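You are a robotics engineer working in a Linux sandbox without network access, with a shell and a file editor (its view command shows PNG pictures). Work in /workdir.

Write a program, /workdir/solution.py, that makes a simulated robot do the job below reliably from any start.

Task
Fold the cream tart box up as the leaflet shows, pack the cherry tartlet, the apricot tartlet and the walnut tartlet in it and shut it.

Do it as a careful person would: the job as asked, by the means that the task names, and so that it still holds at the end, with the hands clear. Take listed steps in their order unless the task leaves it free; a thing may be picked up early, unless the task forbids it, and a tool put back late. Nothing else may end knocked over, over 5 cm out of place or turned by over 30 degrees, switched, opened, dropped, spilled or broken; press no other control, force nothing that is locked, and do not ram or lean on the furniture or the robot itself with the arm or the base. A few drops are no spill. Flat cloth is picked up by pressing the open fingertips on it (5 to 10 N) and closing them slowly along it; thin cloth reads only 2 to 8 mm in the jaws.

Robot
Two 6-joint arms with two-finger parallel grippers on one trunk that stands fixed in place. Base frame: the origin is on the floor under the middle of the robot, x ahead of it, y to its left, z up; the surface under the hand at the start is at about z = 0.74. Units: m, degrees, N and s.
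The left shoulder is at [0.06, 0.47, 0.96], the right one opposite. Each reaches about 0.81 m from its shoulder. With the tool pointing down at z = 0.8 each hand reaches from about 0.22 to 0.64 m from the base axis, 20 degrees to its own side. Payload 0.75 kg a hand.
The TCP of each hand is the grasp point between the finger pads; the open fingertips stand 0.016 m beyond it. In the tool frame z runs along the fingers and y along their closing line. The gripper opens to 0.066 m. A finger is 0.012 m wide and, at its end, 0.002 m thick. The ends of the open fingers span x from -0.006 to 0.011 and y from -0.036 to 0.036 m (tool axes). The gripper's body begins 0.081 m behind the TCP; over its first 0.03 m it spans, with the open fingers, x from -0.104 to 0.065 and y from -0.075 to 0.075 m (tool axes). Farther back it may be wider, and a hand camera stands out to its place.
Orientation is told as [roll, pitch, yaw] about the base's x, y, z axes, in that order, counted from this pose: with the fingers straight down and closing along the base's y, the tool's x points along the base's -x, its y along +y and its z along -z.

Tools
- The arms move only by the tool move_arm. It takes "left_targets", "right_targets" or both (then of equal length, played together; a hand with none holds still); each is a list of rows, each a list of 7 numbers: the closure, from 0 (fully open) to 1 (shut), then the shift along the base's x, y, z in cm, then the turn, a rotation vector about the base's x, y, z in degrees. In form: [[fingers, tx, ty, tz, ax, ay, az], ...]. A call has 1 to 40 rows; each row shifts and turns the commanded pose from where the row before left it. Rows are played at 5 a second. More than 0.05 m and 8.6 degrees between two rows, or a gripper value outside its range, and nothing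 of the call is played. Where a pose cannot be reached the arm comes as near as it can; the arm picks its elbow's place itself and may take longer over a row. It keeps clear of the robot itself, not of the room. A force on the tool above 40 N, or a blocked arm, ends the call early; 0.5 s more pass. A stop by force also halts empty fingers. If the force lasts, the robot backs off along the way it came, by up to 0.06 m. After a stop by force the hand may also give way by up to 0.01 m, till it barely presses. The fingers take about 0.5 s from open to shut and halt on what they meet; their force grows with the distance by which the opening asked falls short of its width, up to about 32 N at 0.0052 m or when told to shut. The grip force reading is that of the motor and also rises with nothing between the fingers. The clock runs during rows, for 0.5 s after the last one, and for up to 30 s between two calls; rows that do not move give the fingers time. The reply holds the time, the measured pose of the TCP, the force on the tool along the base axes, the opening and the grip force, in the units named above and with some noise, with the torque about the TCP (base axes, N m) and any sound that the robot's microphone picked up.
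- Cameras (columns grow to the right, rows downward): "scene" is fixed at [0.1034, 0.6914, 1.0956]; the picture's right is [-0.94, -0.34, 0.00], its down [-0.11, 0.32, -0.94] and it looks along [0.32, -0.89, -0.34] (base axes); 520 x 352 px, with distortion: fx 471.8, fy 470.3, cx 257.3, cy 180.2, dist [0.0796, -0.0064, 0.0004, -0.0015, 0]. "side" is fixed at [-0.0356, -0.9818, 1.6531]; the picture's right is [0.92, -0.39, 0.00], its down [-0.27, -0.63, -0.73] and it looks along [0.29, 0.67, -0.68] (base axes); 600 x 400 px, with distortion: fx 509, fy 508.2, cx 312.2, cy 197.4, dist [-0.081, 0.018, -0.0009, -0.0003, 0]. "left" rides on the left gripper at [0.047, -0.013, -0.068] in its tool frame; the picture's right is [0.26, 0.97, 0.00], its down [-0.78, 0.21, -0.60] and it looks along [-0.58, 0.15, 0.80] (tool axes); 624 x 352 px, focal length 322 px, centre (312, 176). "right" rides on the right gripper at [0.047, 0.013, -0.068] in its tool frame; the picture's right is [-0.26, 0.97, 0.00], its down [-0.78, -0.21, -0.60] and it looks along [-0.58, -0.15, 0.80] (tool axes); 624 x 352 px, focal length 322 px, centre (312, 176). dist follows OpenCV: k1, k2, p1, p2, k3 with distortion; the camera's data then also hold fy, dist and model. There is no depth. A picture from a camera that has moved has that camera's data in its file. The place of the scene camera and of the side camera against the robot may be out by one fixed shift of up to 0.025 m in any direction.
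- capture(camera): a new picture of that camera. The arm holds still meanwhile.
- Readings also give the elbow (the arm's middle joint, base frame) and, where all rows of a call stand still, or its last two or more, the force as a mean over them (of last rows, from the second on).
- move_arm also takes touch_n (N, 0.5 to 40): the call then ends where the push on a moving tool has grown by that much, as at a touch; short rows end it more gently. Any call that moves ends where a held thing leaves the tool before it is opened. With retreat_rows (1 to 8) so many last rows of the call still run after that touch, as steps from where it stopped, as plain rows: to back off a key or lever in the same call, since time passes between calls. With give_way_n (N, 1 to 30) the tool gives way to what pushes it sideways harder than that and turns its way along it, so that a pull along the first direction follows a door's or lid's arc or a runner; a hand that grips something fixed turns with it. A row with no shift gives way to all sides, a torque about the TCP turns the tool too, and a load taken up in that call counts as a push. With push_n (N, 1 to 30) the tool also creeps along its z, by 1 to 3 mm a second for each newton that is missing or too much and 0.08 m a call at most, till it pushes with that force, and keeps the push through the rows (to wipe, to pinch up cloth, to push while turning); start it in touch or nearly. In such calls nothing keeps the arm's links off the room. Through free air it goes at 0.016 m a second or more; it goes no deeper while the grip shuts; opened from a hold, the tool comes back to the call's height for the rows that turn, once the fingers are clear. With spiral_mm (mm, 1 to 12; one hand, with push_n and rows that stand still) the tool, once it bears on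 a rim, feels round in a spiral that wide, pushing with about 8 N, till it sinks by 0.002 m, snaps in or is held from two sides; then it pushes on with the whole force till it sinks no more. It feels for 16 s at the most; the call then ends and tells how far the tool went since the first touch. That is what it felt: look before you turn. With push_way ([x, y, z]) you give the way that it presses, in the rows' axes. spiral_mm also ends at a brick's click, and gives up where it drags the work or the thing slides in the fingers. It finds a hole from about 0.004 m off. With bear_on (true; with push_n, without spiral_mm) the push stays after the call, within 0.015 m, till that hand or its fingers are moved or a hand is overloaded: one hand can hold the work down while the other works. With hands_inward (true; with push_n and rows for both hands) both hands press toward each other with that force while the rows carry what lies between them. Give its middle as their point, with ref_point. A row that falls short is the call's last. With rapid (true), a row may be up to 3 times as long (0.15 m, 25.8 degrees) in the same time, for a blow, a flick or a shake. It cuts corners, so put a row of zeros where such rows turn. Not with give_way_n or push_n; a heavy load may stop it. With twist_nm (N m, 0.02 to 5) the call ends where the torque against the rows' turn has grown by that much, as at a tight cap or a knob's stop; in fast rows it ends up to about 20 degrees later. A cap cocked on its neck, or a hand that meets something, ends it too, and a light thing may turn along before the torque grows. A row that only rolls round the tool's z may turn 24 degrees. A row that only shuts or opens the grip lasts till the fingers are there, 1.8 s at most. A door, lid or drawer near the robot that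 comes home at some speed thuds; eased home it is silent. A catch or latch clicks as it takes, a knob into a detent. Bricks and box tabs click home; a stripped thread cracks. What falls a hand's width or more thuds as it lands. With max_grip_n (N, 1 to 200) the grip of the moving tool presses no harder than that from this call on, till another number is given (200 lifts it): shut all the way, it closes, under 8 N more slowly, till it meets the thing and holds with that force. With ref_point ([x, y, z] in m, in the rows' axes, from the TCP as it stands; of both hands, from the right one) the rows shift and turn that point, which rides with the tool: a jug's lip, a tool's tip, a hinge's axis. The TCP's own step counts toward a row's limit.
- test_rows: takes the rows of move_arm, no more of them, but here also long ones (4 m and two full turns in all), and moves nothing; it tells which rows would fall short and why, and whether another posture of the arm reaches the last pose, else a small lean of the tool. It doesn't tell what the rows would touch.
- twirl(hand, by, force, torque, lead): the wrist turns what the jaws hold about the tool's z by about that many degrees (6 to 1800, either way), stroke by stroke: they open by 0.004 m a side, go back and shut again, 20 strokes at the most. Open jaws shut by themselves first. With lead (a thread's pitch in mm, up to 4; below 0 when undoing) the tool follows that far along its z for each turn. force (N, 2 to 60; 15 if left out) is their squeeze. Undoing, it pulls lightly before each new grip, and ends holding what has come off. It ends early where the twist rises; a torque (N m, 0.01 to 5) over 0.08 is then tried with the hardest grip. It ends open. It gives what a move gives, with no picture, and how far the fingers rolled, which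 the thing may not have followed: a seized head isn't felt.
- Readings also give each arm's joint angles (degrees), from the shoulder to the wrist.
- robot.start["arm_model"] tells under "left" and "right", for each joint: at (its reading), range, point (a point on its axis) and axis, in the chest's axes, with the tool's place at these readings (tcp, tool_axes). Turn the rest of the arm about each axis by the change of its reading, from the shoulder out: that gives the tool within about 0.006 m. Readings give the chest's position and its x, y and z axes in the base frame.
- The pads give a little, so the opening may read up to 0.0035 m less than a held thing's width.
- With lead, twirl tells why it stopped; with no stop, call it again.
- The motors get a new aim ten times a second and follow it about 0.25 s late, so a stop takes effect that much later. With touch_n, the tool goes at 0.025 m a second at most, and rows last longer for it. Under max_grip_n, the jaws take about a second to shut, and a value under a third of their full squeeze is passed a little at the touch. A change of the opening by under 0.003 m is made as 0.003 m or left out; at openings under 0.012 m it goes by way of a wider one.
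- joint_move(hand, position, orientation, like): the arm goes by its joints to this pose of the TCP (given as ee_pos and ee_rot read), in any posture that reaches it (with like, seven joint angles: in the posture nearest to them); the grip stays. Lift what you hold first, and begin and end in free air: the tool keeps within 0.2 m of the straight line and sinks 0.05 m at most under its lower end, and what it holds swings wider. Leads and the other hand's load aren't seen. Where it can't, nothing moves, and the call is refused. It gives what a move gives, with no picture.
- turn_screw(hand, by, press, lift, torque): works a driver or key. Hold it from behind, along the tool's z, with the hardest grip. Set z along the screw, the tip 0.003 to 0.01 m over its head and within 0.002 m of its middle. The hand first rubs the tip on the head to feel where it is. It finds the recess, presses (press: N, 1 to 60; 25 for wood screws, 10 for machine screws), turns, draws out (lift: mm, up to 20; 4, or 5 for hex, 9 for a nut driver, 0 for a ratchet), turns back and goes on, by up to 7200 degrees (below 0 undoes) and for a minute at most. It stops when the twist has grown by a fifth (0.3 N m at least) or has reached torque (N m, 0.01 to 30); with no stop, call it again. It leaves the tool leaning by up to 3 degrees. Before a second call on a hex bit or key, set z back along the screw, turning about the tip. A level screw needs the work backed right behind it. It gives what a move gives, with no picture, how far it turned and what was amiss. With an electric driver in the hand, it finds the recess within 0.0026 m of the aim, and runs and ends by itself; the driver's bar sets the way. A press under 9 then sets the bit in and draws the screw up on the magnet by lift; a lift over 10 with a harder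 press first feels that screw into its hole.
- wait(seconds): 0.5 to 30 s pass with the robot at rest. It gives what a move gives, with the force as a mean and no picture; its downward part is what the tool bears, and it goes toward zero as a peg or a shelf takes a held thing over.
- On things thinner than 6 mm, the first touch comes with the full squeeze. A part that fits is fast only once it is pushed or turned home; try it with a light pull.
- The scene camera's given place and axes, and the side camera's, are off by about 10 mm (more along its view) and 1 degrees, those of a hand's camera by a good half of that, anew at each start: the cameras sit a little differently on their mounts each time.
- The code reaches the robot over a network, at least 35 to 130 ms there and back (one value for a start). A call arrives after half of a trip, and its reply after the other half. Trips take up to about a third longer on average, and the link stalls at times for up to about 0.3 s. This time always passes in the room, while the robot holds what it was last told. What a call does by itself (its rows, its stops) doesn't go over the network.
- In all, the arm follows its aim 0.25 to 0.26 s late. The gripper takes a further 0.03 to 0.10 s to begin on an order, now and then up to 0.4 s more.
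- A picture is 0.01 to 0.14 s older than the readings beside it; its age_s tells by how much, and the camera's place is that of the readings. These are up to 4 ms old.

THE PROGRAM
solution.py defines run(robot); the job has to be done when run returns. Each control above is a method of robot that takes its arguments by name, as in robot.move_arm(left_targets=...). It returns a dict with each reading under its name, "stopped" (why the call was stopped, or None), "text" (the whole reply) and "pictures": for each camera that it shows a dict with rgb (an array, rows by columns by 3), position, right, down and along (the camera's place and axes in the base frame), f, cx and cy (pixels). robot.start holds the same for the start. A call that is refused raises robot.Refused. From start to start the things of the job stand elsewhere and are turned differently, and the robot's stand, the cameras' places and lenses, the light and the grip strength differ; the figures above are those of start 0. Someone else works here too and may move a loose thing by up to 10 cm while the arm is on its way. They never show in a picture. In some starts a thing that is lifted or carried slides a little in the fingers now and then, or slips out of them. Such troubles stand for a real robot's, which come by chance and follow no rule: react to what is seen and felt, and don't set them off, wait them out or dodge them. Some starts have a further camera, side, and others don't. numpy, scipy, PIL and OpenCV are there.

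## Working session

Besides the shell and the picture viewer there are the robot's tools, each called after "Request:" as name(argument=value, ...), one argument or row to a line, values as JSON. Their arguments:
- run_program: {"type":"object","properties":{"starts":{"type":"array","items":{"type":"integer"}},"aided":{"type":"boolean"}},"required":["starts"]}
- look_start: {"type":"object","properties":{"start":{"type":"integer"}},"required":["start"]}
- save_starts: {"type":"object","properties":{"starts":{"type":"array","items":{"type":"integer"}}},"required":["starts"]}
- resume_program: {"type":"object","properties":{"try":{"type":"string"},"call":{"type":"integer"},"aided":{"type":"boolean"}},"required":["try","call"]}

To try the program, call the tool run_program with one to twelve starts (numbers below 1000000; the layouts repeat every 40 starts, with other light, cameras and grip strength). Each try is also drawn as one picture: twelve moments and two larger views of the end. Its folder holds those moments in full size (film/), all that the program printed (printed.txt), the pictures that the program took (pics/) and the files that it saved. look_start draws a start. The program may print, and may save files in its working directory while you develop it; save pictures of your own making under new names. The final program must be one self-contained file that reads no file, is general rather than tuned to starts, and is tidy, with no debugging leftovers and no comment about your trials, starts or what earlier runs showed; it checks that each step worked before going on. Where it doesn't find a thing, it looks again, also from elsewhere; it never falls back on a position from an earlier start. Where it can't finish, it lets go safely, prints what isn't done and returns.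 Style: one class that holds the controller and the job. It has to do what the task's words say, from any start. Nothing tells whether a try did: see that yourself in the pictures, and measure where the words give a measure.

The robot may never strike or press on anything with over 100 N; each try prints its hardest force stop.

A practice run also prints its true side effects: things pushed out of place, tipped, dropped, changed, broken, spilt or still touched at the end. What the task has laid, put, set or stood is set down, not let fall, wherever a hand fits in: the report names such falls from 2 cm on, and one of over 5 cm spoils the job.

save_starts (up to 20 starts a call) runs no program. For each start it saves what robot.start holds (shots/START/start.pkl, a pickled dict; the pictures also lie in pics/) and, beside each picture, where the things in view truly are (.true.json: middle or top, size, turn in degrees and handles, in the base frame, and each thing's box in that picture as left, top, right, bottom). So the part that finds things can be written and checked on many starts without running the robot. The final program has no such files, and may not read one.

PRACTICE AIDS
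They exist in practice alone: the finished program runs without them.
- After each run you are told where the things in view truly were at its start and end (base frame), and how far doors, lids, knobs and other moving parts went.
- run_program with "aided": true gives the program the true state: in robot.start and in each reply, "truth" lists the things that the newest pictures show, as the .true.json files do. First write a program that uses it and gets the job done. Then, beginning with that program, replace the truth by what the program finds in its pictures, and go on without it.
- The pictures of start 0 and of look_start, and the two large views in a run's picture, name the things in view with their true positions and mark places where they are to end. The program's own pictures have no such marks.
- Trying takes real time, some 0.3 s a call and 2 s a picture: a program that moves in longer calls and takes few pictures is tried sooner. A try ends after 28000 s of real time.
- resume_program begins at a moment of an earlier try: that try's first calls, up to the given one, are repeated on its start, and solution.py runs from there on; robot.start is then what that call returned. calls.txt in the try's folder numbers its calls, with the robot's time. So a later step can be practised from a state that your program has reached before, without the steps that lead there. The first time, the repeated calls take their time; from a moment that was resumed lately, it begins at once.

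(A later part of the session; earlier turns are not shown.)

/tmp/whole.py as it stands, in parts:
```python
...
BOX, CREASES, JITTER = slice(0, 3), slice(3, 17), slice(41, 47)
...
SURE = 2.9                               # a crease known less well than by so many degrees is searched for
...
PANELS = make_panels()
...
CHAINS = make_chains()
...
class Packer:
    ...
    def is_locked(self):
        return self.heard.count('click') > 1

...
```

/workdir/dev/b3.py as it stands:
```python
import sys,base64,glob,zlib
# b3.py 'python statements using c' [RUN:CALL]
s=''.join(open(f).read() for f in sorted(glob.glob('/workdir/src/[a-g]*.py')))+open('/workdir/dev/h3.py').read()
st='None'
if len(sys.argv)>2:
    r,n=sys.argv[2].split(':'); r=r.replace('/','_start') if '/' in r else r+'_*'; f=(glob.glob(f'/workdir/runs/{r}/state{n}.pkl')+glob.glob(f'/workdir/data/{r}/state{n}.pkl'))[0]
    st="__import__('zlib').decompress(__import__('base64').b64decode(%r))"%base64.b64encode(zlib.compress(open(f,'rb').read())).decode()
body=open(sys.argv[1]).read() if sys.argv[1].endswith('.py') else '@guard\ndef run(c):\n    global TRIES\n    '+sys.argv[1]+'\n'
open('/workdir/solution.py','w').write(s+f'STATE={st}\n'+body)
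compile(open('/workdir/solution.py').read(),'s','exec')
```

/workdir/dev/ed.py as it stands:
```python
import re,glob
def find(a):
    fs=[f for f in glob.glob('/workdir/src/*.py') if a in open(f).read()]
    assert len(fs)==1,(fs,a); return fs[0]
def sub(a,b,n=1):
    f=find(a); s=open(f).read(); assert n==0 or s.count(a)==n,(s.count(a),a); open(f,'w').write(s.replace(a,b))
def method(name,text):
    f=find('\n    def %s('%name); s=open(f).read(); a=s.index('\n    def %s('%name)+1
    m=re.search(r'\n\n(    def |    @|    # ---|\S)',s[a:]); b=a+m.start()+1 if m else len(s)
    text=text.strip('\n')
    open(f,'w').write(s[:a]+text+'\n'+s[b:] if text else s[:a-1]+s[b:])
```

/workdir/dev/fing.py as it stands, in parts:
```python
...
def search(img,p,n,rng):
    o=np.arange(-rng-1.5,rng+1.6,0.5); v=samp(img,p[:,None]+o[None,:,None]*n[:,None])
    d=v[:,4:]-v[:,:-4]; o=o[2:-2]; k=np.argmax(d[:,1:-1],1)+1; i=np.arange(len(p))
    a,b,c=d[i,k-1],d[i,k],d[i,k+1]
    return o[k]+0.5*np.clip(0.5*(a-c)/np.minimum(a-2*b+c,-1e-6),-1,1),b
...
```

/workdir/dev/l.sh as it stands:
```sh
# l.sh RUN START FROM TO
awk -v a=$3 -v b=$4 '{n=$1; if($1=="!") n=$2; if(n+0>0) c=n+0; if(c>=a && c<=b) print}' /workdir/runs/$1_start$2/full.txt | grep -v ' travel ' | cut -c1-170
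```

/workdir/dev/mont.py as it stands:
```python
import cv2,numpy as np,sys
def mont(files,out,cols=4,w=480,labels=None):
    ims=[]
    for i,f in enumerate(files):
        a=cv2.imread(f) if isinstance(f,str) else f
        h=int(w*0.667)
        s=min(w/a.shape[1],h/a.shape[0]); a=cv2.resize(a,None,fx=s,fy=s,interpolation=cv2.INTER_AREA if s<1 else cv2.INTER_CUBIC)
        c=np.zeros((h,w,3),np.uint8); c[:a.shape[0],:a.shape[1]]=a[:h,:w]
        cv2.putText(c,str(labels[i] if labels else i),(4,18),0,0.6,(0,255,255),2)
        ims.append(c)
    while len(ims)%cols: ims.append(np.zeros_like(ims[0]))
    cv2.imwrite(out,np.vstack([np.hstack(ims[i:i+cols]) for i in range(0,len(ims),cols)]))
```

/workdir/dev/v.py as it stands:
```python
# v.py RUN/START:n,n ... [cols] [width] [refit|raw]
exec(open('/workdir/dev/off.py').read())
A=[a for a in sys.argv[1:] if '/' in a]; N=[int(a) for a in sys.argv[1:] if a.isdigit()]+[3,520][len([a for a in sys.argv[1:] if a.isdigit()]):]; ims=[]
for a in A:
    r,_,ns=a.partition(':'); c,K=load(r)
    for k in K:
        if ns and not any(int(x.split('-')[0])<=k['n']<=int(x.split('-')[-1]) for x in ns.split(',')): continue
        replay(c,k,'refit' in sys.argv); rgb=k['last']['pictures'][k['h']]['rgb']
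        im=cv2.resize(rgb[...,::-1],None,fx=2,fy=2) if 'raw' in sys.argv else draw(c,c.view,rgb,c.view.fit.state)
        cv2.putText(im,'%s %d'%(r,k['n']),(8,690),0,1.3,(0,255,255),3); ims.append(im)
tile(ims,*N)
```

```bash
cd /workdir && cut -c1-150 runs/089_start36/out.txt; sh dev/l.sh 089 36 489 506 | cut -c1-130; sh dev/l.sh 088 35 1 14; python3 dev/v.py 088/35:9 083/34:9 2 620
```

```text
S15 @468 t1184 [341 -54 0] err[-4 -4 0] 
While trying to shut the lid: INJ.
END @513 t1314 [341 -32 0] err[-5 -3 1] BW=88 LID=95(-5) FL=85(+5) nbe=90
489 shut_lid l [1 102 43] e [1 -2 0] F [-3 2 3] g 0.0 | [4 1 0]   
490 shut_lid l [0 95 43] e [0 0 0] F [-3 4 2] g 0.0 | [4 1 0]   
492 shut_lid r [0 -164 176] e [0 0 0] F [1 0 3] g 50.0 | [4 1 0]   
493 shut_lid r [0 30 108] e [0 0 -2] F [-2 -4 2] g 50.0 | [4 3 0]  LID=66 
494 shut_lid l [-1 75 122] e [-1 -1 -1] F [-4 5 0] g 42.4 | [4 3 0]   
495 shut_lid l [2 75 109] e [2 1 1] F [2 -1 2] g 42.4 | [4 3 0]  FL=65 
496 shut_lid r [0 -102 30] e [0 1 1] F [-2 -2 2] g 65.9 | [4 3 0]  BW=91 fbe=90 nbe=90 
497 shut_lid r [2 -95 30] e [2 0 0] F [-3 -3 1] g 65.9 | [4 3 0]   
498 shut_lid l [1 72 94] e [1 3 -1] F [1 0 3] g 42.7 | [4 3 0]  LID=71 FL=77 
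499 shut_lid l [1 63 86] e [1 1 -2] F [-1 5 3] g 43.5 | [4 3 0]  BW=88 LID=75 FL=93 
500 shut_lid l [1 61 80] e [1 2 -2] F [-3 7 2] g 43.5 | [5 3 0]  LID=77 FL=97 
501 shut_lid l [1 61 74] e [1 0 1] F [-2 6 2] g 41.3 | [5 3 0]  LID=80 FL=100 
502 shut_lid l [1 62 66] e [1 1 1] F [-3 9 2] g 41.0 | [5 3 0]  LID=85 FL=93 
503 shut_lid l [-1 66 67] e [-1 0 -1] F [-3 4 2] g 40.5 | [4 4 0]  LID=86 FL=91 
504 shut_lid l [-1 79 60] e [-1 1 -2] F [4 -7 0] g 65.9 | [4 5 0]  LID=88 
505 shut_lid l [-1 83 49] e [-1 5 -5] F [-1 0 3] g 65.9 | [4 5 0]  LID=92 FL=88 
506 shut_lid l [-2 85 44] e [-2 5 -6] F [2 -1 5] g 65.6 | [4 5 0]  LID=94 FL=86 
3 LOOK r  187/223 [-22.6 16.1 3.8] 
5 LOOK r  78/96 [-27.4 6.1 4] 
7 LOOK r  126/160 [-18.5 6.2 4.3] ns+28~3
9 LOOK r BAD 27/45 [-31.2 2.5 4.5] ns+28~3
11 LOOK r  148/179 [-17.2 6.2 2.6] ns+29~2
14 LOOK l  276/335 [25.1 12.3 3.1] ns-2~1
```

View /workdir/v/a.png

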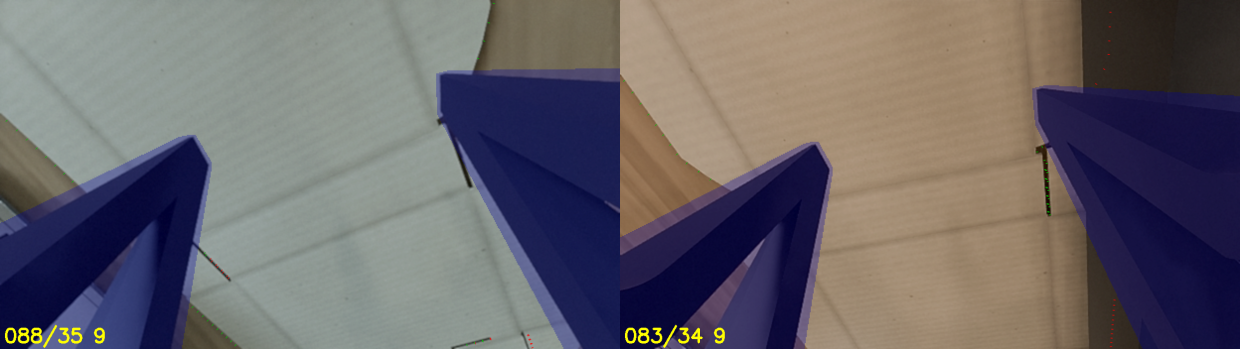

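```bash
cd /workdir && sh dev/l.sh 087 35 1 26 | grep LOOK; echo; sh dev/l.sh 088 35 14 60 | grep LOOK; python3 dev/v.py 088/35:3 088/35:5 088/35:7 087/35:7 2 620; cat dev/refit.py | head -50
```

```text
3 LOOK r  186/223 [-22.9 15.8 3.8] 
5 LOOK r  79/96 [-27.5 6.1 4] 
7 LOOK r  127/166 [-17.3 8.9 1.1] 
9 LOOK r  50/59 [-15.7 8.6 0.9] 
12 LOOK l  274/330 [22.3 12.6 3] 
14 LOOK l  306/358 [25.3 9.8 2.6] fs+11~4 ffe-3~2
16 LOOK l  168/247 [12.3 10.9 0.4] fs+13~3 ffe-3~2
19 LOOK r  84/108 [-4 3.2 -1] 
26 LOOK r  116/193 [-3 1.5 -0.8] 

14 LOOK l  276/335 [25.1 12.3 3.1] ns-2~1
16 LOOK l  294/351 [17.4 9.8 1] 
18 LOOK l  173/254 [14.4 10.3 0.8] 
21 LOOK r  82/105 [-2.1 0 -0.5] 
28 LOOK r  116/193 [-1.3 -0.1 0] 
31 LOOK r  57/69 [-2.5 -0.8 0.1] 
47 LOOK r  78/97 [-1.6 1.5 -0.5] 
55 LOOK r  163/185 [-6.5 -1.1 -0.5] 
57 LOOK r  51/56 [-6.5 0.8 -0.8] 
# refit.py RUN/START[:a-b] ... : refit each look from its logged prior, print those that are off
exec(open('/workdir/dev/off.py').read())
for a in sys.argv[1:]:
    r,_,ns=a.partition(':'); c,K=load(r); t0=time.time()
    for k in K:
        if ns and not any(int(x.split('-')[0])<=k['n']<=int(x.split('-')[-1]) for x in ns.split(',')): continue
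        ok=replay(c,k); f=c.view.fit; e=(f.state[:17]-k['truth'])*np.r_[1e3,1e3,[57.3]*15]; sd=57.3*np.sqrt(np.diag(f.doubt))
        if ns or not ok or f.share<0.85 or np.abs(e[3:]).max()>4: print(r,k['n'],k['h'][0],ok,'%d/%d'%(f.found.sum(),f.sought.sum()),e[:3].round(),' '.join('%s%+.0f~%.0f'%(n,v,s) for n,v,s in zip(SH,e[3:],sd[3:]) if abs(v)>2.5))
    print(r,'%.0f s'%(time.time()-t0))
```

View /workdir/v/a.png

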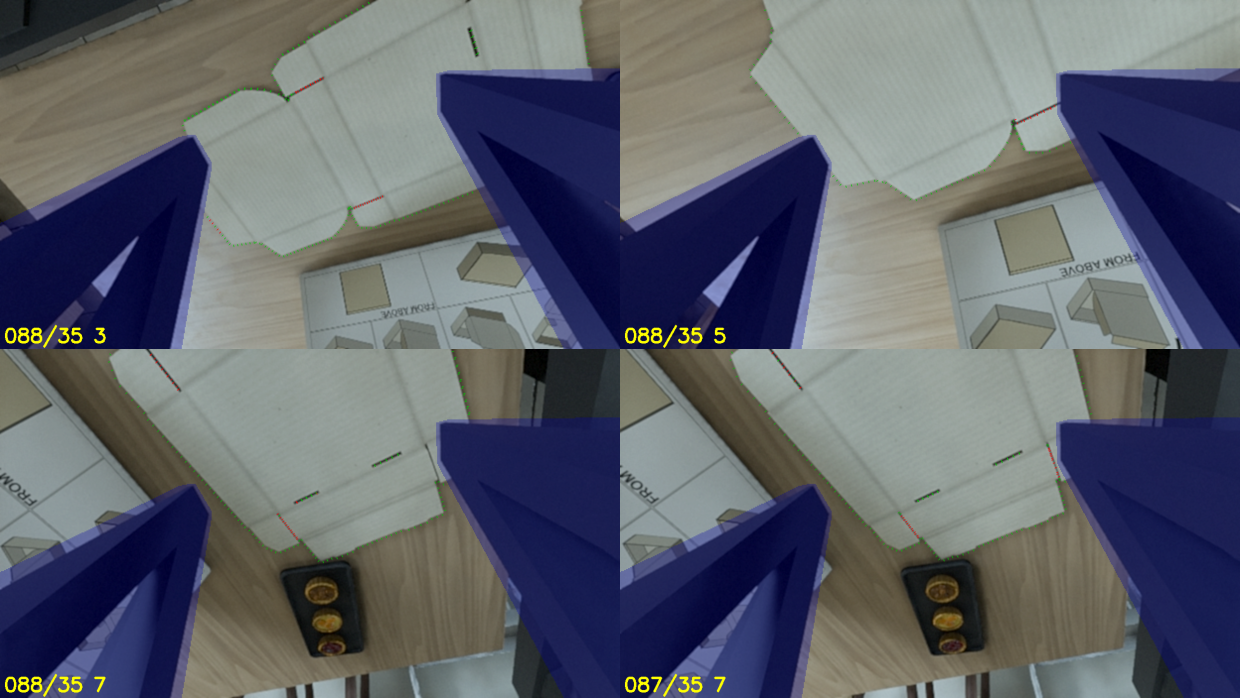

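```bash
cd /workdir && PYTHONPATH=dev python3 - <<'E'
from ed import *
method('loose_panels','''
    def loose_panels(self):
        """The panels that can swing: those off the table that the rolled front wall has not locked."""
        raised = CHAINS[:, 1:] @ (np.abs(self.state[CREASES]) > np.radians(SURE))
        return [panel for name, panel in PANELS.items()
                if raised[panel.number] and not (self.is_locked() and re.search('side|front|top|inner', name))]
''')
E
cat dev/off.py
```

```text
import pickle,types,numpy as np,glob,json,time,sys
src=''.join(open(f).read() for f in sorted(glob.glob('/workdir/src/*.py')))
open('/tmp/whole.py','w').write(src); exec(compile(src,'/tmp/whole.py','exec'))
np.set_printoptions(suppress=True,linewidth=200,precision=3)
def packer(n=8):
    st=pickle.load(open(f'/workdir/shots/{n}/start.pkl','rb'))
    return Packer(types.SimpleNamespace(start=st,capture=lambda camera:st))
def draw(c,view,rgb,state,k=2):
    im=cv2.resize((255*(rgb[...,::-1]/255.)**0.8).astype(np.uint8),None,fx=k,fy=k,interpolation=cv2.INTER_CUBIC)
    m=cv2.resize(np.isnan(view.cream).astype(np.uint8),None,fx=k,fy=k,interpolation=cv2.INTER_NEAREST)>0; im[m]=im[m]*0.7+(50,0,0)
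    e=c.outline(view,state,np.ones(15,bool))
    if e.count:
        o,f=c.find_steps(view.cream,e,np.maximum(0.0015*e.scale,2))
        for p,n,ok in zip(e.pixel,e.normal,f>0.12):
            a=(p+0.5)*k-0.5; cv2.line(im,tuple(int(v) for v in a*16),tuple(int(v) for v in (a+2*k*n)*16),(0,200,0) if ok else (0,0,255),1,cv2.LINE_AA,4)
    return im
sys.path.insert(0,'/workdir/dev')
from mont import mont
SH=['fw','wt','iw','bw','lid','fl','fs','ffe','fbe','fwg','ns','nfe','nbe','nwg']
def rundir(r): return (glob.glob(f'/workdir/runs/{r.replace("/","_start")}')+glob.glob(f'/workdir/data/{r.replace("/","_start")}'))[0]
def load(r):
    D=pickle.load(open(rundir(r)+'/looks.pkl','rb')); c=Packer.__new__(Packer)
    c.arms,c.mounts,c.clearance,c.card_tint,c.heard,c.state=D['arms'],D['mounts'],D['clearance'],D['tint'],'',D['state']
    c.retrying=False; c.worked=set()
    return c,D['looks']
def replay(c,k,fit=True):
    c.last=k['last']; c.robot=types.SimpleNamespace(capture=lambda camera:k['last']); c.state,c.doubt=k['state'].copy(),k['doubt'].copy()
    if fit: return c.look(k['h'],k['reach'])
    c.view=c.photograph(k['h']); c.view.fit=types.SimpleNamespace(state=k['post']); c.view.state=k['post']; c.state=k['post'].copy()
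def tile(ims,cols,w):
    ims=[cv2.resize(a,(w,w*a.shape[0]//a.shape[1]),interpolation=cv2.INTER_AREA) for a in ims]
    while len(ims)%cols: ims.append(0*ims[0])
    cv2.imwrite('/workdir/v/a.png',np.vstack([np.hstack(ims[i:i+cols]) for i in range(0,len(ims),cols)]))
```

```bash
cd /workdir && python3 dev/refit.py 088/35:3-9 087/35:12-16; mkdir -p old/s089 && cp src/* old/s089/; python3 dev/b3.py 'c.job()'
```

```text
088/35 3 r True 187/223 [-23.  16.   4.] 
088/35 5 r True 78/96 [-27.   6.   4.] 
088/35 7 r True 117/171 [-19.   6.   4.] 
088/35 9 r False 27/45 [-31.   3.   5.] ns+28~3
088/35 3 s
087/35 12 l True 274/330 [22. 13.  3.] 
087/35 14 l True 291/348 [16. 10.  1.] 
087/35 16 l True 168/247 [12. 11.  0.] fs+13~3 ffe-3~2
087/35 5 s
```

Request:
run_program(
  starts=[105,106,109,112,114,115,118,119,128,143],
  aided=true,
)

```text
start 105: the program ran to its end; ended at 814 s after 326 calls; force stops 0; side effects: none; picture: runs/090_start105/film.png
truly, at the start (base frame, m): cream tart box middle [0.317, -0.168, 0.741], turned 179.0 degrees; cherry tartlet middle [0.485, 0.111, 0.754], turned 55.0 degrees; cream tart box inside top [0.317, -0.169, 0.743], turned 179.0 degrees; apricot tartlet middle [0.42, 0.161, 0.754], turned 95.0 degrees; walnut tartlet middle [0.355, 0.211, 0.754], turned 135.0 degrees; cream tart box front wall middle [0.319, -0.051, 0.741], turned to -0.0 degrees (shut 90.0, open 0.0); cream tart box wall top middle [0.32, -0.022, 0.741], turned to -0.0 degrees (shut 90.0, open 0.0); cream tart box inner wall middle [0.321, 0.005, 0.741], turned to 0.0 degrees (shut 90.0, open 0.0); cream tart box left front ear middle [0.442, -0.053, 0.741], turned to -0.0 degrees (shut 90.0, open 0.0); cream tart box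 left side middle [0.44, -0.17, 0.741], turned to 0.0 degrees (shut 90.0, open 0.0); cream tart box right front ear middle [0.197, -0.048, 0.741], turned to -0.0 degrees (shut 90.0, open 0.0); black baking tray middle [0.42, 0.161, 0.746], turned 55.0 degrees; cream tart box right side middle [0.194, -0.165, 0.741], turned to 0.0 degrees (shut 90.0, open 0.0); cream tart box back wall middle [0.315, -0.284, 0.741], turned to -0.0 degrees (shut 90.0, open 0.0); cream tart box left back ear middle [0.437, -0.286, 0.741], turned to 0.0 degrees (shut 90.0, open 0.0); cream tart box right back ear middle [0.192, -0.281, 0.741], turned to 0.0 degrees (shut 90.0, open 0.0)
truly, at the end (base frame, m): cream tart box middle [0.344, -0.061, 0.741], turned -179.0 degrees; cherry tartlet middle [0.337, -0.02, 0.752], turned 34.0 degrees; cream tart box inside top [0.344, -0.063, 0.743], turned -179.0 degrees; apricot tartlet middle [0.302, -0.079, 0.752], turned 124.0 degrees; walnut tartlet middle [0.381, -0.078, 0.752], turned 166.0 degrees; cream tart box back wall middle [0.346, -0.153, 0.767], turned to 88.6 degrees (shut 90.0, open 0.0); cream tart box right back ear middle [0.276, -0.15, 0.767], turned to 91.0 degrees (shut 90.0, open 0.0); cream tart box left back ear middle [0.415, -0.147, 0.767], turned to 90.9 degrees (shut 90.0, open 0.0); cream tart box lid middle [0.344, -0.067, 0.788], turned to 93.6 degrees (shut 90.0, open 0.0); black baking tray middle [0.42, 0.161, 0.746], turned 55.0 degrees; cream tart box right lid wing middle [0.25, -0.067, 0.769], turned to 87.9 degrees (shut 90.0, open 0.0); cream tart box right side middle [0.246, -0.063, 0.767], turned to 89.6 degrees (shut 90.0, open 0.0); cream tart box wall top middle [0.342, 0.027, 0.792], turned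 to 84.2 degrees (shut 90.0, open 0.0); cream tart box front wall middle [0.342, 0.031, 0.767], turned to 89.5 degrees (shut 90.0, open 0.0); cream tart box left lid wing middle [0.437, -0.063, 0.769], turned to 87.9 degrees (shut 90.0, open 0.0); cream tart box right front ear middle [0.273, 0.026, 0.767], turned to 89.6 degrees (shut 90.0, open 0.0)
truly, parts that move: cream tart box front wall turns from 90 (shut) to 0 (open) degrees: -0 at the start, -2.4 to 90.5 on the way, 89.5 at the end; cream tart box wall top turns from 90 (shut) to 0 (open) degrees: -0 at the start, -0.2 to 96.7 on the way, 84.2 at the end; cream tart box inner wall turns from 90 (shut) to 0 (open) degrees: 0 at the start, 0 to 109.1 on the way, 95 at the end; cream tart box left front ear turns from 90 (shut) to 0 (open) degrees: -0 at the start, -1.5 to 145.6 on the way, 89.6 at the end; cream tart box left side turns from 90 (shut) to 0 (open) degrees: 0 at the start, 0 to 135.4 on the way, 89.6 at the end; cream tart box right front ear turns from 90 (shut) to 0 (open) degrees: -0 at the start, -0.9 to 146.6 on the way, 89.6 at the end; cream tart box right side turns from 90 (shut) to 0 (open) degrees: 0 at the start, 0 to 134.9 on the way, 89.6 at the end; cream tart box back wall turns from 90 (shut) to 0 (open) degrees: -0 at the start, -1.8 to 90.5 on the way, 88.6 at the end

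start 106: the program ran to its end; ended at 852 s after 334 calls; force stops 0; side effects: none; picture: runs/090_start106/film.png
truly, at the start (base frame, m): cream tart box middle [0.327, -0.161, 0.741], turned 177.0 degrees; cherry tartlet middle [0.364, 0.232, 0.754], turned 133.0 degrees; cream tart box inside top [0.327, -0.163, 0.743], turned 177.0 degrees; apricot tartlet middle [0.301, 0.179, 0.754], turned 173.0 degrees; walnut tartlet middle [0.239, 0.126, 0.754], turned -147.0 degrees; cream tart box left side middle [0.449, -0.168, 0.741], turned to 0.0 degrees (shut 90.0, open 0.0); cream tart box back wall middle [0.32, -0.277, 0.741], turned to -0.0 degrees (shut 90.0, open 0.0); cream tart box left back ear middle [0.443, -0.284, 0.741], turned to 0.0 degrees (shut 90.0, open 0.0); cream tart box front wall middle [0.333, -0.044, 0.741], turned to -0.0 degrees (shut 90.0, open 0.0); cream tart box left front ear middle [0.456, -0.05, 0.741], turned to -0.0 degrees (shut 90.0, open 0.0); cream tart box wall top middle [0.335, -0.016, 0.741], turned to -0.0 degrees (shut 90.0, open 0.0); cream tart box right side middle [0.204, -0.154, 0.741], turned to 0.0 degrees (shut 90.0, open 0.0); black baking tray middle [0.301, 0.179, 0.746], turned 133.0 degrees; cream tart box right back ear middle [0.198, -0.27, 0.741], turned to 0.0 degrees (shut 90.0, open 0.0); cream tart box inner wall middle [0.337, 0.012, 0.741], turned to 0.0 degrees (shut 90.0, open 0.0); tart box leaflet middle [0.646, -0.13, 0.873], turned -83.0 degrees
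truly, at the end (base frame, m): cream tart box middle [0.339, -0.064, 0.741], turned -180.0 degrees; cherry tartlet middle [0.298, -0.081, 0.752], turned 155.0 degrees; cream tart box inside top [0.339, -0.065, 0.743], turned -180.0 degrees; apricot tartlet middle [0.377, -0.079, 0.752], turned -145.0 degrees; walnut tartlet middle [0.34, -0.029, 0.752], turned -59.0 degrees; cream tart box back wall middle [0.339, -0.156, 0.767], turned to 88.6 degrees (shut 90.0, open 0.0); black baking tray middle [0.301, 0.179, 0.746], turned 133.0 degrees; cream tart box left back ear middle [0.409, -0.151, 0.767], turned to 91.0 degrees (shut 90.0, open 0.0); cream tart box lid middle [0.339, -0.07, 0.788], turned to 93.6 degrees (shut 90.0, open 0.0); cream tart box right lid wing middle [0.245, -0.068, 0.769], turned to 87.9 degrees (shut 90.0, open 0.0); cream tart box right side middle [0.241, -0.064, 0.767], turned to 89.6 degrees (shut 90.0, open 0.0); cream tart box wall top middle [0.338, 0.025, 0.792], turned to 83.2 degrees (shut 90.0, open 0.0); cream tart box left lid wing middle [0.433, -0.067, 0.769], turned to 87.9 degrees (shut 90.0, open 0.0); cream tart box front wall middle [0.338, 0.028, 0.767], turned to 89.5 degrees (shut 90.0, open 0.0); cream tart box left side middle [0.436, -0.063, 0.767], turned to 89.6 degrees (shut 90.0, open 0.0); cream tart box inner wall middle [0.338, 0.021, 0.768], turned to 95.9 degrees (shut 90.0, open 0.0)
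truly, parts that move: cream tart box left side turns from 90 (shut) to 0 (open) degrees: 0 at the start, 0 to 135.5 on the way, 89.6 at the end; cream tart box back wall turns from 90 (shut) to 0 (open) degrees: -0 at the start, -1.3 to 90.5 on the way, 88.6 at the end; cream tart box left back ear turns from 90 (shut) to 0 (open) degrees: 0 at the start, -2.6 to 147 on the way, 91 at the end; cream tart box front wall turns from 90 (shut) to 0 (open) degrees: -0 at the start, -1.6 to 90 on the way, 89.5 at the end; cream tart box left front ear turns from 90 (shut) to 0 (open) degrees: -0 at the start, -1.5 to 147 on the way, 89.6 at the end; cream tart box wall top turns from 90 (shut) to 0 (open) degrees: -0 at the start, -0.2 to 99 on the way, 83.2 at the end; cream tart box right side turns from 90 (shut) to 0 (open) degrees: 0 at the start, 0 to 135.6 on the way, 89.6 at the end; cream tart box right back ear turns from 90 (shut) to 0 (open) degrees: 0 at the start, -1.7 to 146.5 on the way, 91 at the end

start 109: the program ran to its end; ended at 856 s after 333 calls; force stops 0; side effects: none; picture: runs/090_start109/film.png
truly, at the start (base frame, m): cream tart box middle [0.366, -0.125, 0.741], turned 174.0 degrees; cherry tartlet middle [0.292, 0.145, 0.754], turned -83.0 degrees; cream tart box inside top [0.366, -0.126, 0.743], turned 174.0 degrees; apricot tartlet middle [0.374, 0.15, 0.754], turned -43.0 degrees; walnut tartlet middle [0.456, 0.156, 0.754], turned -3.0 degrees; cream tart box right side middle [0.244, -0.112, 0.741], turned to 0.0 degrees (shut 90.0, open 0.0); cream tart box front wall middle [0.378, -0.008, 0.741], turned to -0.0 degrees (shut 90.0, open 0.0); cream tart box wall top middle [0.381, 0.02, 0.741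], turned to -0.0 degrees (shut 90.0, open 0.0); cream tart box right front ear middle [0.257, 0.005, 0.741], turned to -0.0 degrees (shut 90.0, open 0.0); black baking tray middle [0.374, 0.15, 0.746], turned -83.0 degrees; cream tart box back wall middle [0.354, -0.241, 0.741], turned to -0.0 degrees (shut 90.0, open 0.0); cream tart box inner wall middle [0.384, 0.048, 0.741], turned to 0.0 degrees (shut 90.0, open 0.0); cream tart box left side middle [0.488, -0.137, 0.741], turned to 0.0 degrees (shut 90.0, open 0.0); cream tart box right back ear middle [0.232, -0.227, 0.741], turned to 0.0 degrees (shut 90.0, open 0.0); cream tart box left front ear middle [0.5, -0.02, 0.741], turned to -0.0 degrees (shut 90.0, open 0.0); cream tart box left back ear middle [0.476, -0.253, 0.741], turned to 0.0 degrees (shut 90.0, open 0.0)
truly, at the end (base frame, m): cream tart box middle [0.345, -0.065, 0.741], turned -179.0 degrees; cherry tartlet middle [0.345, -0.028, 0.752], turned -38.0 degrees; cream tart box inside top [0.345, -0.067, 0.743], turned -179.0 degrees; apricot tartlet middle [0.38, -0.078, 0.752], turned -13.0 degrees; walnut tartlet middle [0.302, -0.084, 0.752], turned -32.0 degrees; cream tart box right back ear middle [0.277, -0.154, 0.767], turned to 91.0 degrees (shut 90.0, open 0.0); cream tart box back wall middle [0.346, -0.157, 0.767], turned to 88.6 degrees (shut 90.0, open 0.0); cream tart box left back ear middle [0.416, -0.152, 0.767], turned to 91.0 degrees (shut 90.0, open 0.0); black baking tray middle [0.374, 0.15, 0.746], turned -83.0 degrees; cream tart box lid middle [0.345, -0.071, 0.788], turned to 93.5 degrees (shut 90.0, open 0.0); cream tart box right lid wing middle [0.251, -0.07, 0.769], turned to 87.9 degrees (shut 90.0, open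 0.0); cream tart box right side middle [0.247, -0.066, 0.767], turned to 89.6 degrees (shut 90.0, open 0.0); cream tart box wall top middle [0.344, 0.024, 0.792], turned to 84.2 degrees (shut 90.0, open 0.0); cream tart box left lid wing middle [0.439, -0.067, 0.769], turned to 87.9 degrees (shut 90.0, open 0.0); cream tart box front wall middle [0.344, 0.027, 0.767], turned to 89.5 degrees (shut 90.0, open 0.0); cream tart box right front ear middle [0.276, 0.023, 0.767], turned to 89.6 degrees (shut 90.0, open 0.0)
truly, parts that move: cream tart box right side turns from 90 (shut) to 0 (open) degrees: 0 at the start, 0 to 135 on the way, 89.6 at the end; cream tart box front wall turns from 90 (shut) to 0 (open) degrees: -0 at the start, -3.2 to 90.2 on the way, 89.5 at the end; cream tart box wall top turns from 90 (shut) to 0 (open) degrees: -0 at the start, -0.2 to 97.8 on the way, 84.2 at the end; cream tart box right front ear turns from 90 (shut) to 0 (open) degrees: -0 at the start, -3 to 146.3 on the way, 89.6 at the end; cream tart box back wall turns from 90 (shut) to 0 (open) degrees: -0 at the start, -2 to 90.5 on the way, 88.6 at the end; cream tart box inner wall turns from 90 (shut) to 0 (open) degrees: 0 at the start, 0 to 108.8 on the way, 95 at the end; cream tart box left side turns from 90 (shut) to 0 (open) degrees: 0 at the start, 0 to 135.7 on the way, 89.6 at the end; cream tart box right back ear turns from 90 (shut) to 0 (open) degrees: 0 at the start, -1.1 to 146.6 on the way, 91 at the end

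start 112: the program ran to its end; ended at 888 s after 368 calls; force stops 0; side effects: none; picture: runs/090_start112/film.png
truly, at the start (base frame, m): cream tart box middle [0.417, -0.155, 0.741], turned 169.0 degrees; cherry tartlet middle [0.543, 0.264, 0.754], turned 178.0 degrees; cream tart box inside top [0.416, -0.156, 0.743], turned 169.0 degrees; apricot tartlet middle [0.537, 0.182, 0.754], turned -142.0 degrees; walnut tartlet middle [0.53, 0.101, 0.754], turned -102.0 degrees; cream tart box right side middle [0.296, -0.131, 0.741], turned to 0.0 degrees (shut 90.0, open 0.0); cream tart box right front ear middle [0.319, -0.016, 0.741], turned to -0.0 degrees (shut 90.0, open 0.0); cream tart box right back ear middle [0.274, -0.245, 0.741], turned to 0.0 degrees (shut 90.0, open 0.0); cream tart box front wall middle [0.439, -0.04, 0.741], turned to -0.0 degrees (shut 90.0, open 0.0); cream tart box back wall middle [0.394, -0.269, 0.741], turned to -0.0 degrees (shut 90.0, open 0.0); cream tart box wall top middle [0.444, -0.012, 0.741], turned to -0.0 degrees (shut 90.0, open 0.0); cream tart box inner wall middle [0.45, 0.015, 0.741], turned to 0.0 degrees (shut 90.0, open 0.0); cream tart box left side middle [0.537, -0.178, 0.741], turned to 0.0 degrees (shut 90.0, open 0.0); cream tart box right lid wing middle [0.262, -0.36, 0.741], turned to 0.0 degrees (shut 90.0, open 0.0); cream tart box left front ear middle [0.559, -0.063, 0.741], turned to -0.0 degrees (shut 90.0, open 0.0); cream tart box left back ear middle [0.515, -0.292, 0.741], turned to 0.0 degrees (shut 90.0, open 0.0)
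truly, at the end (base frame, m): cream tart box middle [0.34, -0.061, 0.741], turned -180.0 degrees; cherry tartlet middle [0.335, -0.023, 0.752], turned 140.0 degrees; cream tart box inside top [0.34, -0.062, 0.743], turned -180.0 degrees; apricot tartlet middle [0.375, -0.075, 0.752], turned -170.0 degrees; walnut tartlet middle [0.3, -0.081, 0.752], turned -129.0 degrees; cream tart box right back ear middle [0.271, -0.149, 0.767], turned to 90.4 degrees (shut 90.0, open 0.0); cream tart box back wall middle [0.34, -0.153, 0.767], turned to 88.2 degrees (shut 90.0, open 0.0); cream tart box left back ear middle [0.41, -0.148, 0.767], turned to 90.4 degrees (shut 90.0, open 0.0); cream tart box lid middle [0.34, -0.067, 0.788], turned to 94.0 degrees (shut 90.0, open 0.0); cream tart box right lid wing middle [0.246, -0.066, 0.769], turned to 87.9 degrees (shut 90.0, open 0.0); cream tart box wall top middle [0.339, 0.028, 0.792], turned to 82.5 degrees (shut 90.0, open 0.0); cream tart box right side middle [0.242, -0.062, 0.767], turned to 89.6 degrees (shut 90.0, open 0.0); cream tart box front wall middle [0.339, 0.031, 0.767], turned to 89.5 degrees (shut 90.0, open 0.0); cream tart box right front ear middle [0.27, 0.027, 0.767], turned to 89.6 degrees (shut 90.0, open 0.0); cream tart box left lid wing middle [0.433, -0.064, 0.769], turned to 87.9 degrees (shut 90.0, open 0.0); cream tart box inner wall middle [0.339, 0.024, 0.768], turned to 96.7 degrees (shut 90.0, open 0.0)
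truly, parts that move: cream tart box right side turns from 90 (shut) to 0 (open) degrees: 0 at the start, 0 to 135.4 on the way, 89.6 at the end; cream tart box right front ear turns from 90 (shut) to 0 (open) degrees: -0 at the start, -1.4 to 146.2 on the way, 89.6 at the end; cream tart box right back ear turns from 90 (shut) to 0 (open) degrees: 0 at the start, -1.4 to 146.7 on the way, 90.4 at the end; cream tart box front wall turns from 90 (shut) to 0 (open) degrees: -0 at the start, -0.5 to 90.5 on the way, 89.5 at the end; cream tart box back wall turns from 90 (shut) to 0 (open) degrees: -0 at the start, -1.6 to 90.5 on the way, 88.2 at the end; cream tart box wall top turns from 90 (shut) to 0 (open) degrees: -0 at the start, -0.2 to 96.3 on the way, 82.5 at the end; cream tart box inner wall turns from 90 (shut) to 0 (open) degrees: 0 at the start, 0 to 109 on the way, 96.7 at the end; cream tart box left side turns from 90 (shut) to 0 (open) degrees: 0 at the start, 0 to 135.3 on the way, 89.6 at the end

start 114: the program ran to its end; ended at 940 s after 380 calls; force stops 0; side effects: none; picture: runs/090_start114/film.png
truly, at the start (base frame, m): cream tart box middle [0.293, -0.166, 0.741], turned 179.0 degrees; cherry tartlet middle [0.439, 0.244, 0.754], turned 132.0 degrees; cream tart box inside top [0.293, -0.168, 0.743], turned 179.0 degrees; apricot tartlet middle [0.374, 0.192, 0.754], turned 172.0 degrees; walnut tartlet middle [0.31, 0.141, 0.754], turned -148.0 degrees; black baking tray middle [0.374, 0.192, 0.746], turned 132.0 degrees; cream tart box left side middle [0.416, -0.169, 0.741], turned to 0.0 degrees (shut 90.0, open 0.0); cream tart box left back ear middle [0.414, -0.285, 0.741], turned to 0.0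 degrees (shut 90.0, open 0.0); cream tart box left front ear middle [0.418, -0.051, 0.741], turned to -0.0 degrees (shut 90.0, open 0.0); cream tart box back wall middle [0.291, -0.283, 0.741], turned to -0.0 degrees (shut 90.0, open 0.0); cream tart box front wall middle [0.296, -0.049, 0.741], turned to -0.0 degrees (shut 90.0, open 0.0); cream tart box wall top middle [0.296, -0.021, 0.741], turned to -0.0 degrees (shut 90.0, open 0.0); cream tart box inner wall middle [0.297, 0.007, 0.741], turned to 0.0 degrees (shut 90.0, open 0.0); tart box leaflet middle [0.655, -0.111, 0.873], turned -88.0 degrees; cream tart box left lid wing middle [0.401, -0.4, 0.741], turned to 0.0 degrees (shut 90.0, open 0.0); cream tart box lid middle [0.289, -0.394, 0.741], turned to 0.0 degrees (shut 90.0, open 0.0)
truly, at the end (base frame, m): cream tart box middle [0.351, -0.061, 0.741], turned -179.0 degrees; cherry tartlet middle [0.345, -0.021, 0.752], turned 156.0 degrees; cream tart box inside top [0.351, -0.063, 0.743], turned -179.0 degrees; apricot tartlet middle [0.388, -0.077, 0.752], turned -159.0 degrees; walnut tartlet middle [0.308, -0.083, 0.752], turned -121.0 degrees; cream tart box back wall middle [0.352, -0.154, 0.767], turned to 88.2 degrees (shut 90.0, open 0.0); black baking tray middle [0.374, 0.192, 0.746], turned 132.0 degrees; cream tart box left back ear middle [0.422, -0.149, 0.767], turned to 90.0 degrees (shut 90.0, open 0.0); cream tart box lid middle [0.351, -0.068, 0.788], turned to 94.0 degrees (shut 90.0, open 0.0); cream tart box right lid wing middle [0.257, -0.067, 0.769], turned to 87.9 degrees (shut 90.0, open 0.0); cream tart box right side middle [0.253, -0.063, 0.767], turned to 89.6 degrees (shut 90.0, open 0.0); cream tart box wall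 top middle [0.35, 0.027, 0.792], turned to 83.6 degrees (shut 90.0, open 0.0); cream tart box front wall middle [0.349, 0.03, 0.767], turned to 89.5 degrees (shut 90.0, open 0.0); cream tart box right front ear middle [0.281, 0.026, 0.767], turned to 89.6 degrees (shut 90.0, open 0.0); cream tart box left lid wing middle [0.445, -0.064, 0.769], turned to 87.9 degrees (shut 90.0, open 0.0); cream tart box inner wall middle [0.35, 0.023, 0.768], turned to 95.5 degrees (shut 90.0, open 0.0)
truly, parts that move: cream tart box left side turns from 90 (shut) to 0 (open) degrees: 0 at the start, 0 to 135.8 on the way, 89.6 at the end; cream tart box left back ear turns from 90 (shut) to 0 (open) degrees: 0 at the start, -2.6 to 148.4 on the way, 90 at the end; cream tart box left front ear turns from 90 (shut) to 0 (open) degrees: -0 at the start, -1.9 to 146.9 on the way, 89.6 at the end; cream tart box back wall turns from 90 (shut) to 0 (open) degrees: -0 at the start, -8.2 to 90.5 on the way, 88.2 at the end; cream tart box front wall turns from 90 (shut) to 0 (open) degrees: -0 at the start, -3.4 to 90 on the way, 89.5 at the end; cream tart box wall top turns from 90 (shut) to 0 (open) degrees: -0 at the start, -0.1 to 99.5 on the way, 83.6 at the end; cream tart box inner wall turns from 90 (shut) to 0 (open) degrees: 0 at the start, 0 to 109 on the way, 95.5 at the end; cream tart box left lid wing turns from 90 (shut) to 0 (open) degrees: 0 at the start, 0 to 145.6 on the way, 87.9 at the end

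start 115: the program ran to its end; ended at 857 s after 337 calls; force stops 0; side effects: none; picture: runs/090_start115/film.png
truly, at the start (base frame, m): cream tart box middle [0.395, -0.072, 0.741], turned -170.0 degrees; cherry tartlet middle [0.499, 0.35, 0.754], turned 172.0 degrees; cream tart box inside top [0.395, -0.073, 0.743], turned -170.0 degrees; apricot tartlet middle [0.484, 0.27, 0.754], turned -148.0 degrees; walnut tartlet middle [0.468, 0.189, 0.754], turned -108.0 degrees; cream tart box right front ear middle [0.254, 0.023, 0.741], turned to -0.0 degrees (shut 90.0, open 0.0); cream tart box right side middle [0.274, -0.093, 0.741], turned to 0.0 degrees (shut 90.0, open 0.0); black baking tray middle [0.484, 0.27, 0.746], turned 172.0 degrees; cream tart box front wall middle [0.375, 0.043, 0.741], turned to -0.0 degrees (shut 90.0, open 0.0); cream tart box wall top middle [0.37, 0.071, 0.741], turned to -0.0 degrees (shut 90.0, open 0.0); cream tart box inner wall middle [0.365, 0.099, 0.741], turned to 0.0 degrees (shut 90.0, open 0.0); cream tart box right back ear middle [0.295, -0.207, 0.741], turned to 0.0 degrees (shut 90.0, open 0.0); cream tart box back wall middle [0.415, -0.187, 0.741], turned to -0.0 degrees (shut 90.0, open 0.0); cream tart box left front ear middle [0.496, 0.065, 0.741], turned to -0.0 degrees (shut 90.0, open 0.0); cream tart box left side middle [0.516, -0.05, 0.741], turned to 0.0 degrees (shut 90.0, open 0.0); cream tart box left back ear middle [0.536, -0.165, 0.741], turned to 0.0 degrees (shut 90.0, open 0.0)
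truly, at the end (base frame, m): cream tart box middle [0.342, -0.054, 0.741], turned -178.0 degrees; cherry tartlet middle [0.338, -0.016, 0.752], turned -159.0 degrees; cream tart box inside top [0.342, -0.056, 0.743], turned -178.0 degrees; apricot tartlet middle [0.3, -0.073, 0.752], turned -123.0 degrees; walnut tartlet middle [0.38, -0.068, 0.752], turned -133.0 degrees; cream tart box back wall middle [0.345, -0.146, 0.767], turned to 88.1 degrees (shut 90.0, open 0.0); cream tart box right back ear middle [0.275, -0.144, 0.767], turned to 90.3 degrees (shut 90.0, open 0.0); cream tart box left back ear middle [0.414, -0.139, 0.767], turned to 90.3 degrees (shut 90.0, open 0.0); cream tart box lid middle [0.342, -0.06, 0.788], turned to 94.1 degrees (shut 90.0, open 0.0); black baking tray middle [0.484, 0.27, 0.746], turned 172.0 degrees; cream tart box right lid wing middle [0.248, -0.061, 0.769], turned to 87.9 degrees (shut 90.0, open 0.0); cream tart box wall top middle [0.338, 0.035, 0.792], turned to 83.7 degrees (shut 90.0, open 0.0); cream tart box right side middle [0.244, -0.057, 0.767], turned to 89.6 degrees (shut 90.0, open 0.0); cream tart box front wall middle [0.338, 0.038, 0.767], turned to 89.5 degrees (shut 90.0, open 0.0); cream tart box right front ear middle [0.27, 0.032, 0.767], turned to 89.6 degrees (shut 90.0, open 0.0); cream tart box inner wall middle [0.339, 0.031, 0.768], turned to 95.4 degrees (shut 90.0, open 0.0)
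truly, parts that move: cream tart box right front ear turns from 90 (shut) to 0 (open) degrees: -0 at the start, -2.8 to 147.1 on the way, 89.6 at the end; cream tart box right side turns from 90 (shut) to 0 (open) degrees: 0 at the start, 0 to 135.5 on the way, 89.6 at the end; cream tart box front wall turns from 90 (shut) to 0 (open) degrees: -0 at the start, -3 to 90.5 on the way, 89.5 at the end; cream tart box wall top turns from 90 (shut) to 0 (open) degrees: -0 at the start, -0.2 to 99.2 on the way, 83.7 at the end; cream tart box inner wall turns from 90 (shut) to 0 (open) degrees: 0 at the start, 0 to 109.1 on the way, 95.4 at the end; cream tart box right back ear turns from 90 (shut) to 0 (open) degrees: 0 at the start, -1.6 to 146.8 on the way, 90.3 at the end; cream tart box back wall turns from 90 (shut) to 0 (open) degrees: -0 at the start, -0.6 to 90.5 on the way, 88.1 at the end; cream tart box left front ear turns from 90 (shut) to 0 (open) degrees: -0 at the start, -1.9 to 147.3 on the way, 89.6 at the end

start 118: the program ran to its end; ended at 905 s after 358 calls; force stops 0; side effects: none; picture: runs/090_start118/film.png
truly, at the start (base frame, m): cream tart box middle [0.34, -0.15, 0.741], turned 175.0 degrees; cherry tartlet middle [0.229, 0.16, 0.754], turned -83.0 degrees; cream tart box inside top [0.34, -0.152, 0.743], turned 175.0 degrees; apricot tartlet middle [0.31, 0.166, 0.754], turned -43.0 degrees; walnut tartlet middle [0.392, 0.173, 0.754], turned -3.0 degrees; cream tart box left side middle [0.462, -0.16, 0.741], turned to 0.0 degrees (shut 90.0, open 0.0); cream tart box back wall middle [0.33, -0.267, 0.741], turned to -0.0 degrees (shut 90.0, open 0.0); cream tart box left back ear middle [0.453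, -0.276, 0.741], turned to 0.0 degrees (shut 90.0, open 0.0); black baking tray middle [0.31, 0.166, 0.746], turned -83.0 degrees; cream tart box front wall middle [0.349, -0.034, 0.741], turned to -0.0 degrees (shut 90.0, open 0.0); cream tart box right side middle [0.218, -0.14, 0.741], turned to 0.0 degrees (shut 90.0, open 0.0); cream tart box left front ear middle [0.472, -0.043, 0.741], turned to -0.0 degrees (shut 90.0, open 0.0); cream tart box wall top middle [0.352, -0.006, 0.741], turned to -0.0 degrees (shut 90.0, open 0.0); cream tart box right back ear middle [0.208, -0.256, 0.741], turned to 0.0 degrees (shut 90.0, open 0.0); tart box leaflet middle [0.639, -0.146, 0.873], turned -77.0 degrees; cream tart box inner wall middle [0.354, 0.022, 0.741], turned to 0.0 degrees (shut 90.0, open 0.0)
truly, at the end (base frame, m): cream tart box middle [0.342, -0.063, 0.741], turned 180.0 degrees; cherry tartlet middle [0.336, -0.025, 0.752], turned 11.0 degrees; cream tart box inside top [0.342, -0.064, 0.743], turned 180.0 degrees; apricot tartlet middle [0.376, -0.077, 0.752], turned -11.0 degrees; walnut tartlet middle [0.3, -0.081, 0.752], turned 21.0 degrees; cream tart box back wall middle [0.341, -0.155, 0.767], turned to 88.6 degrees (shut 90.0, open 0.0); black baking tray middle [0.31, 0.166, 0.746], turned -83.0 degrees; cream tart box left back ear middle [0.411, -0.151, 0.767], turned to 90.9 degrees (shut 90.0, open 0.0); cream tart box lid middle [0.342, -0.069, 0.788], turned to 93.6 degrees (shut 90.0, open 0.0); cream tart box right lid wing middle [0.248, -0.066, 0.769], turned to 87.9 degrees (shut 90.0, open 0.0); cream tart box wall top middle [0.342, 0.026, 0.792], turned to 85.0 degrees (shut 90.0, open 0.0); cream tart box right side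 middle [0.244, -0.062, 0.767], turned to 89.6 degrees (shut 90.0, open 0.0); cream tart box front wall middle [0.342, 0.029, 0.767], turned to 89.4 degrees (shut 90.0, open 0.0); cream tart box right front ear middle [0.274, 0.026, 0.767], turned to 89.6 degrees (shut 90.0, open 0.0); cream tart box left lid wing middle [0.436, -0.067, 0.769], turned to 87.9 degrees (shut 90.0, open 0.0); cream tart box inner wall middle [0.342, 0.022, 0.768], turned to 94.1 degrees (shut 90.0, open 0.0)
truly, parts that move: cream tart box left side turns from 90 (shut) to 0 (open) degrees: 0 at the start, 0 to 136.1 on the way, 89.6 at the end; cream tart box back wall turns from 90 (shut) to 0 (open) degrees: -0 at the start, -0.5 to 90.5 on the way, 88.6 at the end; cream tart box left back ear turns from 90 (shut) to 0 (open) degrees: 0 at the start, -2.4 to 146.7 on the way, 90.9 at the end; cream tart box front wall turns from 90 (shut) to 0 (open) degrees: -0 at the start, -3.6 to 90 on the way, 89.4 at the end; cream tart box right side turns from 90 (shut) to 0 (open) degrees: 0 at the start, 0 to 135.4 on the way, 89.6 at the end; cream tart box left front ear turns from 90 (shut) to 0 (open) degrees: -0 at the start, -2.3 to 146.9 on the way, 89.6 at the end; cream tart box wall top turns from 90 (shut) to 0 (open) degrees: -0 at the start, -0.2 to 98.4 on the way, 85 at the end; cream tart box right back ear turns from 90 (shut) to 0 (open) degrees: 0 at the start, -1.5 to 146.9 on the way, 90.9 at the end

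start 119: the program ran to its end; ended at 829 s after 321 calls; force stops 0; side effects: none; picture: runs/090_start119/film.png
truly, at the start (base frame, m): cream tart box middle [0.352, -0.115, 0.741], turned 166.0 degrees; cherry tartlet middle [0.428, 0.165, 0.754], turned -90.0 degrees; cream tart box inside top [0.352, -0.117, 0.743], turned 166.0 degrees; apricot tartlet middle [0.51, 0.161, 0.754], turned -50.0 degrees; walnut tartlet middle [0.592, 0.156, 0.754], turned -10.0 degrees; cream tart box back wall middle [0.324, -0.228, 0.741], turned to -0.0 degrees (shut 90.0, open 0.0); cream tart box right side middle [0.233, -0.085, 0.741], turned to 0.0 degrees (shut 90.0, open 0.0); cream tart box right back ear middle [0.205, -0.198, 0.741], turned to 0.0 degrees (shut 90.0, open 0.0); cream tart box left side middle [0.471, -0.145, 0.741], turned to 0.0 degrees (shut 90.0, open 0.0); cream tart box front wall middle [0.38, -0.002, 0.741], turned to -0.0 degrees (shut 90.0, open 0.0); cream tart box left back ear middle [0.443, -0.257, 0.741], turned to 0.0 degrees (shut 90.0, open 0.0); cream tart box wall top middle [0.387, 0.026, 0.741], turned to -0.0 degrees (shut 90.0, open 0.0); cream tart box right front ear middle [0.262, 0.029, 0.741], turned to -0.0 degrees (shut 90.0, open 0.0); lid middle [0.31, 0.95, 0.773], turned 67.0 degrees; cream tart box lid middle [0.297, -0.337, 0.741], turned to 0.0 degrees (shut 90.0, open 0.0); cream tart box inner wall middle [0.394, 0.053, 0.741], turned to -0.0 degrees (shut 90.0, open 0.0)
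truly, at the end (base frame, m): cream tart box middle [0.339, -0.056, 0.741], turned -178.0 degrees; cherry tartlet middle [0.376, -0.073, 0.752], turned -59.0 degrees; cream tart box inside top [0.339, -0.058, 0.743], turned -178.0 degrees; apricot tartlet middle [0.298, -0.078, 0.752], turned -82.0 degrees; walnut tartlet middle [0.334, -0.021, 0.752], turned -41.0 degrees; cream tart box back wall middle [0.342, -0.148, 0.767], turned to 88.7 degrees (shut 90.0, open 0.0); cream tart box right back ear middle [0.272, -0.146, 0.767], turned to 91.1 degrees (shut 90.0, open 0.0); cream tart box left back ear middle [0.411, -0.142, 0.767], turned to 91.1 degrees (shut 90.0, open 0.0); cream tart box lid middle [0.339, -0.062, 0.788], turned to 93.5 degrees (shut 90.0, open 0.0); cream tart box wall top middle [0.336, 0.032, 0.792], turned to 81.3 degrees (shut 90.0, open 0.0); cream tart box right lid wing middle [0.245, -0.063, 0.769], turned to 87.9 degrees (shut 90.0, open 0.0); cream tart box right side middle [0.241, -0.059, 0.767], turned to 89.6 degrees (shut 90.0, open 0.0); cream tart box front wall middle [0.336, 0.036, 0.767], turned to 89.5 degrees (shut 90.0, open 0.0); cream tart box right front ear middle [0.268, 0.03, 0.767], turned to 89.6 degrees (shut 90.0, open 0.0); cream tart box inner wall middle [0.336, 0.028, 0.768], turned to 97.8 degrees (shut 90.0, open 0.0); cream tart box left lid wing middle [0.433, -0.057, 0.769], turned to 87.9 degrees (shut 90.0, open 0.0)
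truly, parts that move: cream tart box back wall turns from 90 (shut) to 0 (open) degrees: -0 at the start, -0.9 to 90.5 on the way, 88.7 at the end; cream tart box right side turns from 90 (shut) to 0 (open) degrees: 0 at the start, 0 to 135.4 on the way, 89.6 at the end; cream tart box right back ear turns from 90 (shut) to 0 (open) degrees: 0 at the start, -1.5 to 146.3 on the way, 91.1 at the end; cream tart box left side turns from 90 (shut) to 0 (open) degrees: 0 at the start, 0 to 135.3 on the way, 89.6 at the end; cream tart box front wall turns from 90 (shut) to 0 (open) degrees: -0 at the start, -2.8 to 91.1 on the way, 89.5 at the end; cream tart box left back ear turns from 90 (shut) to 0 (open) degrees: 0 at the start, -2.4 to 147.3 on the way, 91.1 at the end; cream tart box wall top turns from 90 (shut) to 0 (open) degrees: -0 at the start, -0.2 to 99.4 on the way, 81.3 at the end; cream tart box right front ear turns from 90 (shut) to 0 (open) degrees: -0 at the start, -2.9 to 146.6 on the way, 89.6 at the end

start 128: the program ran to its end; ended at 1005 s after 448 calls; force stops 0; side effects: none; picture: runs/090_start128/film.png
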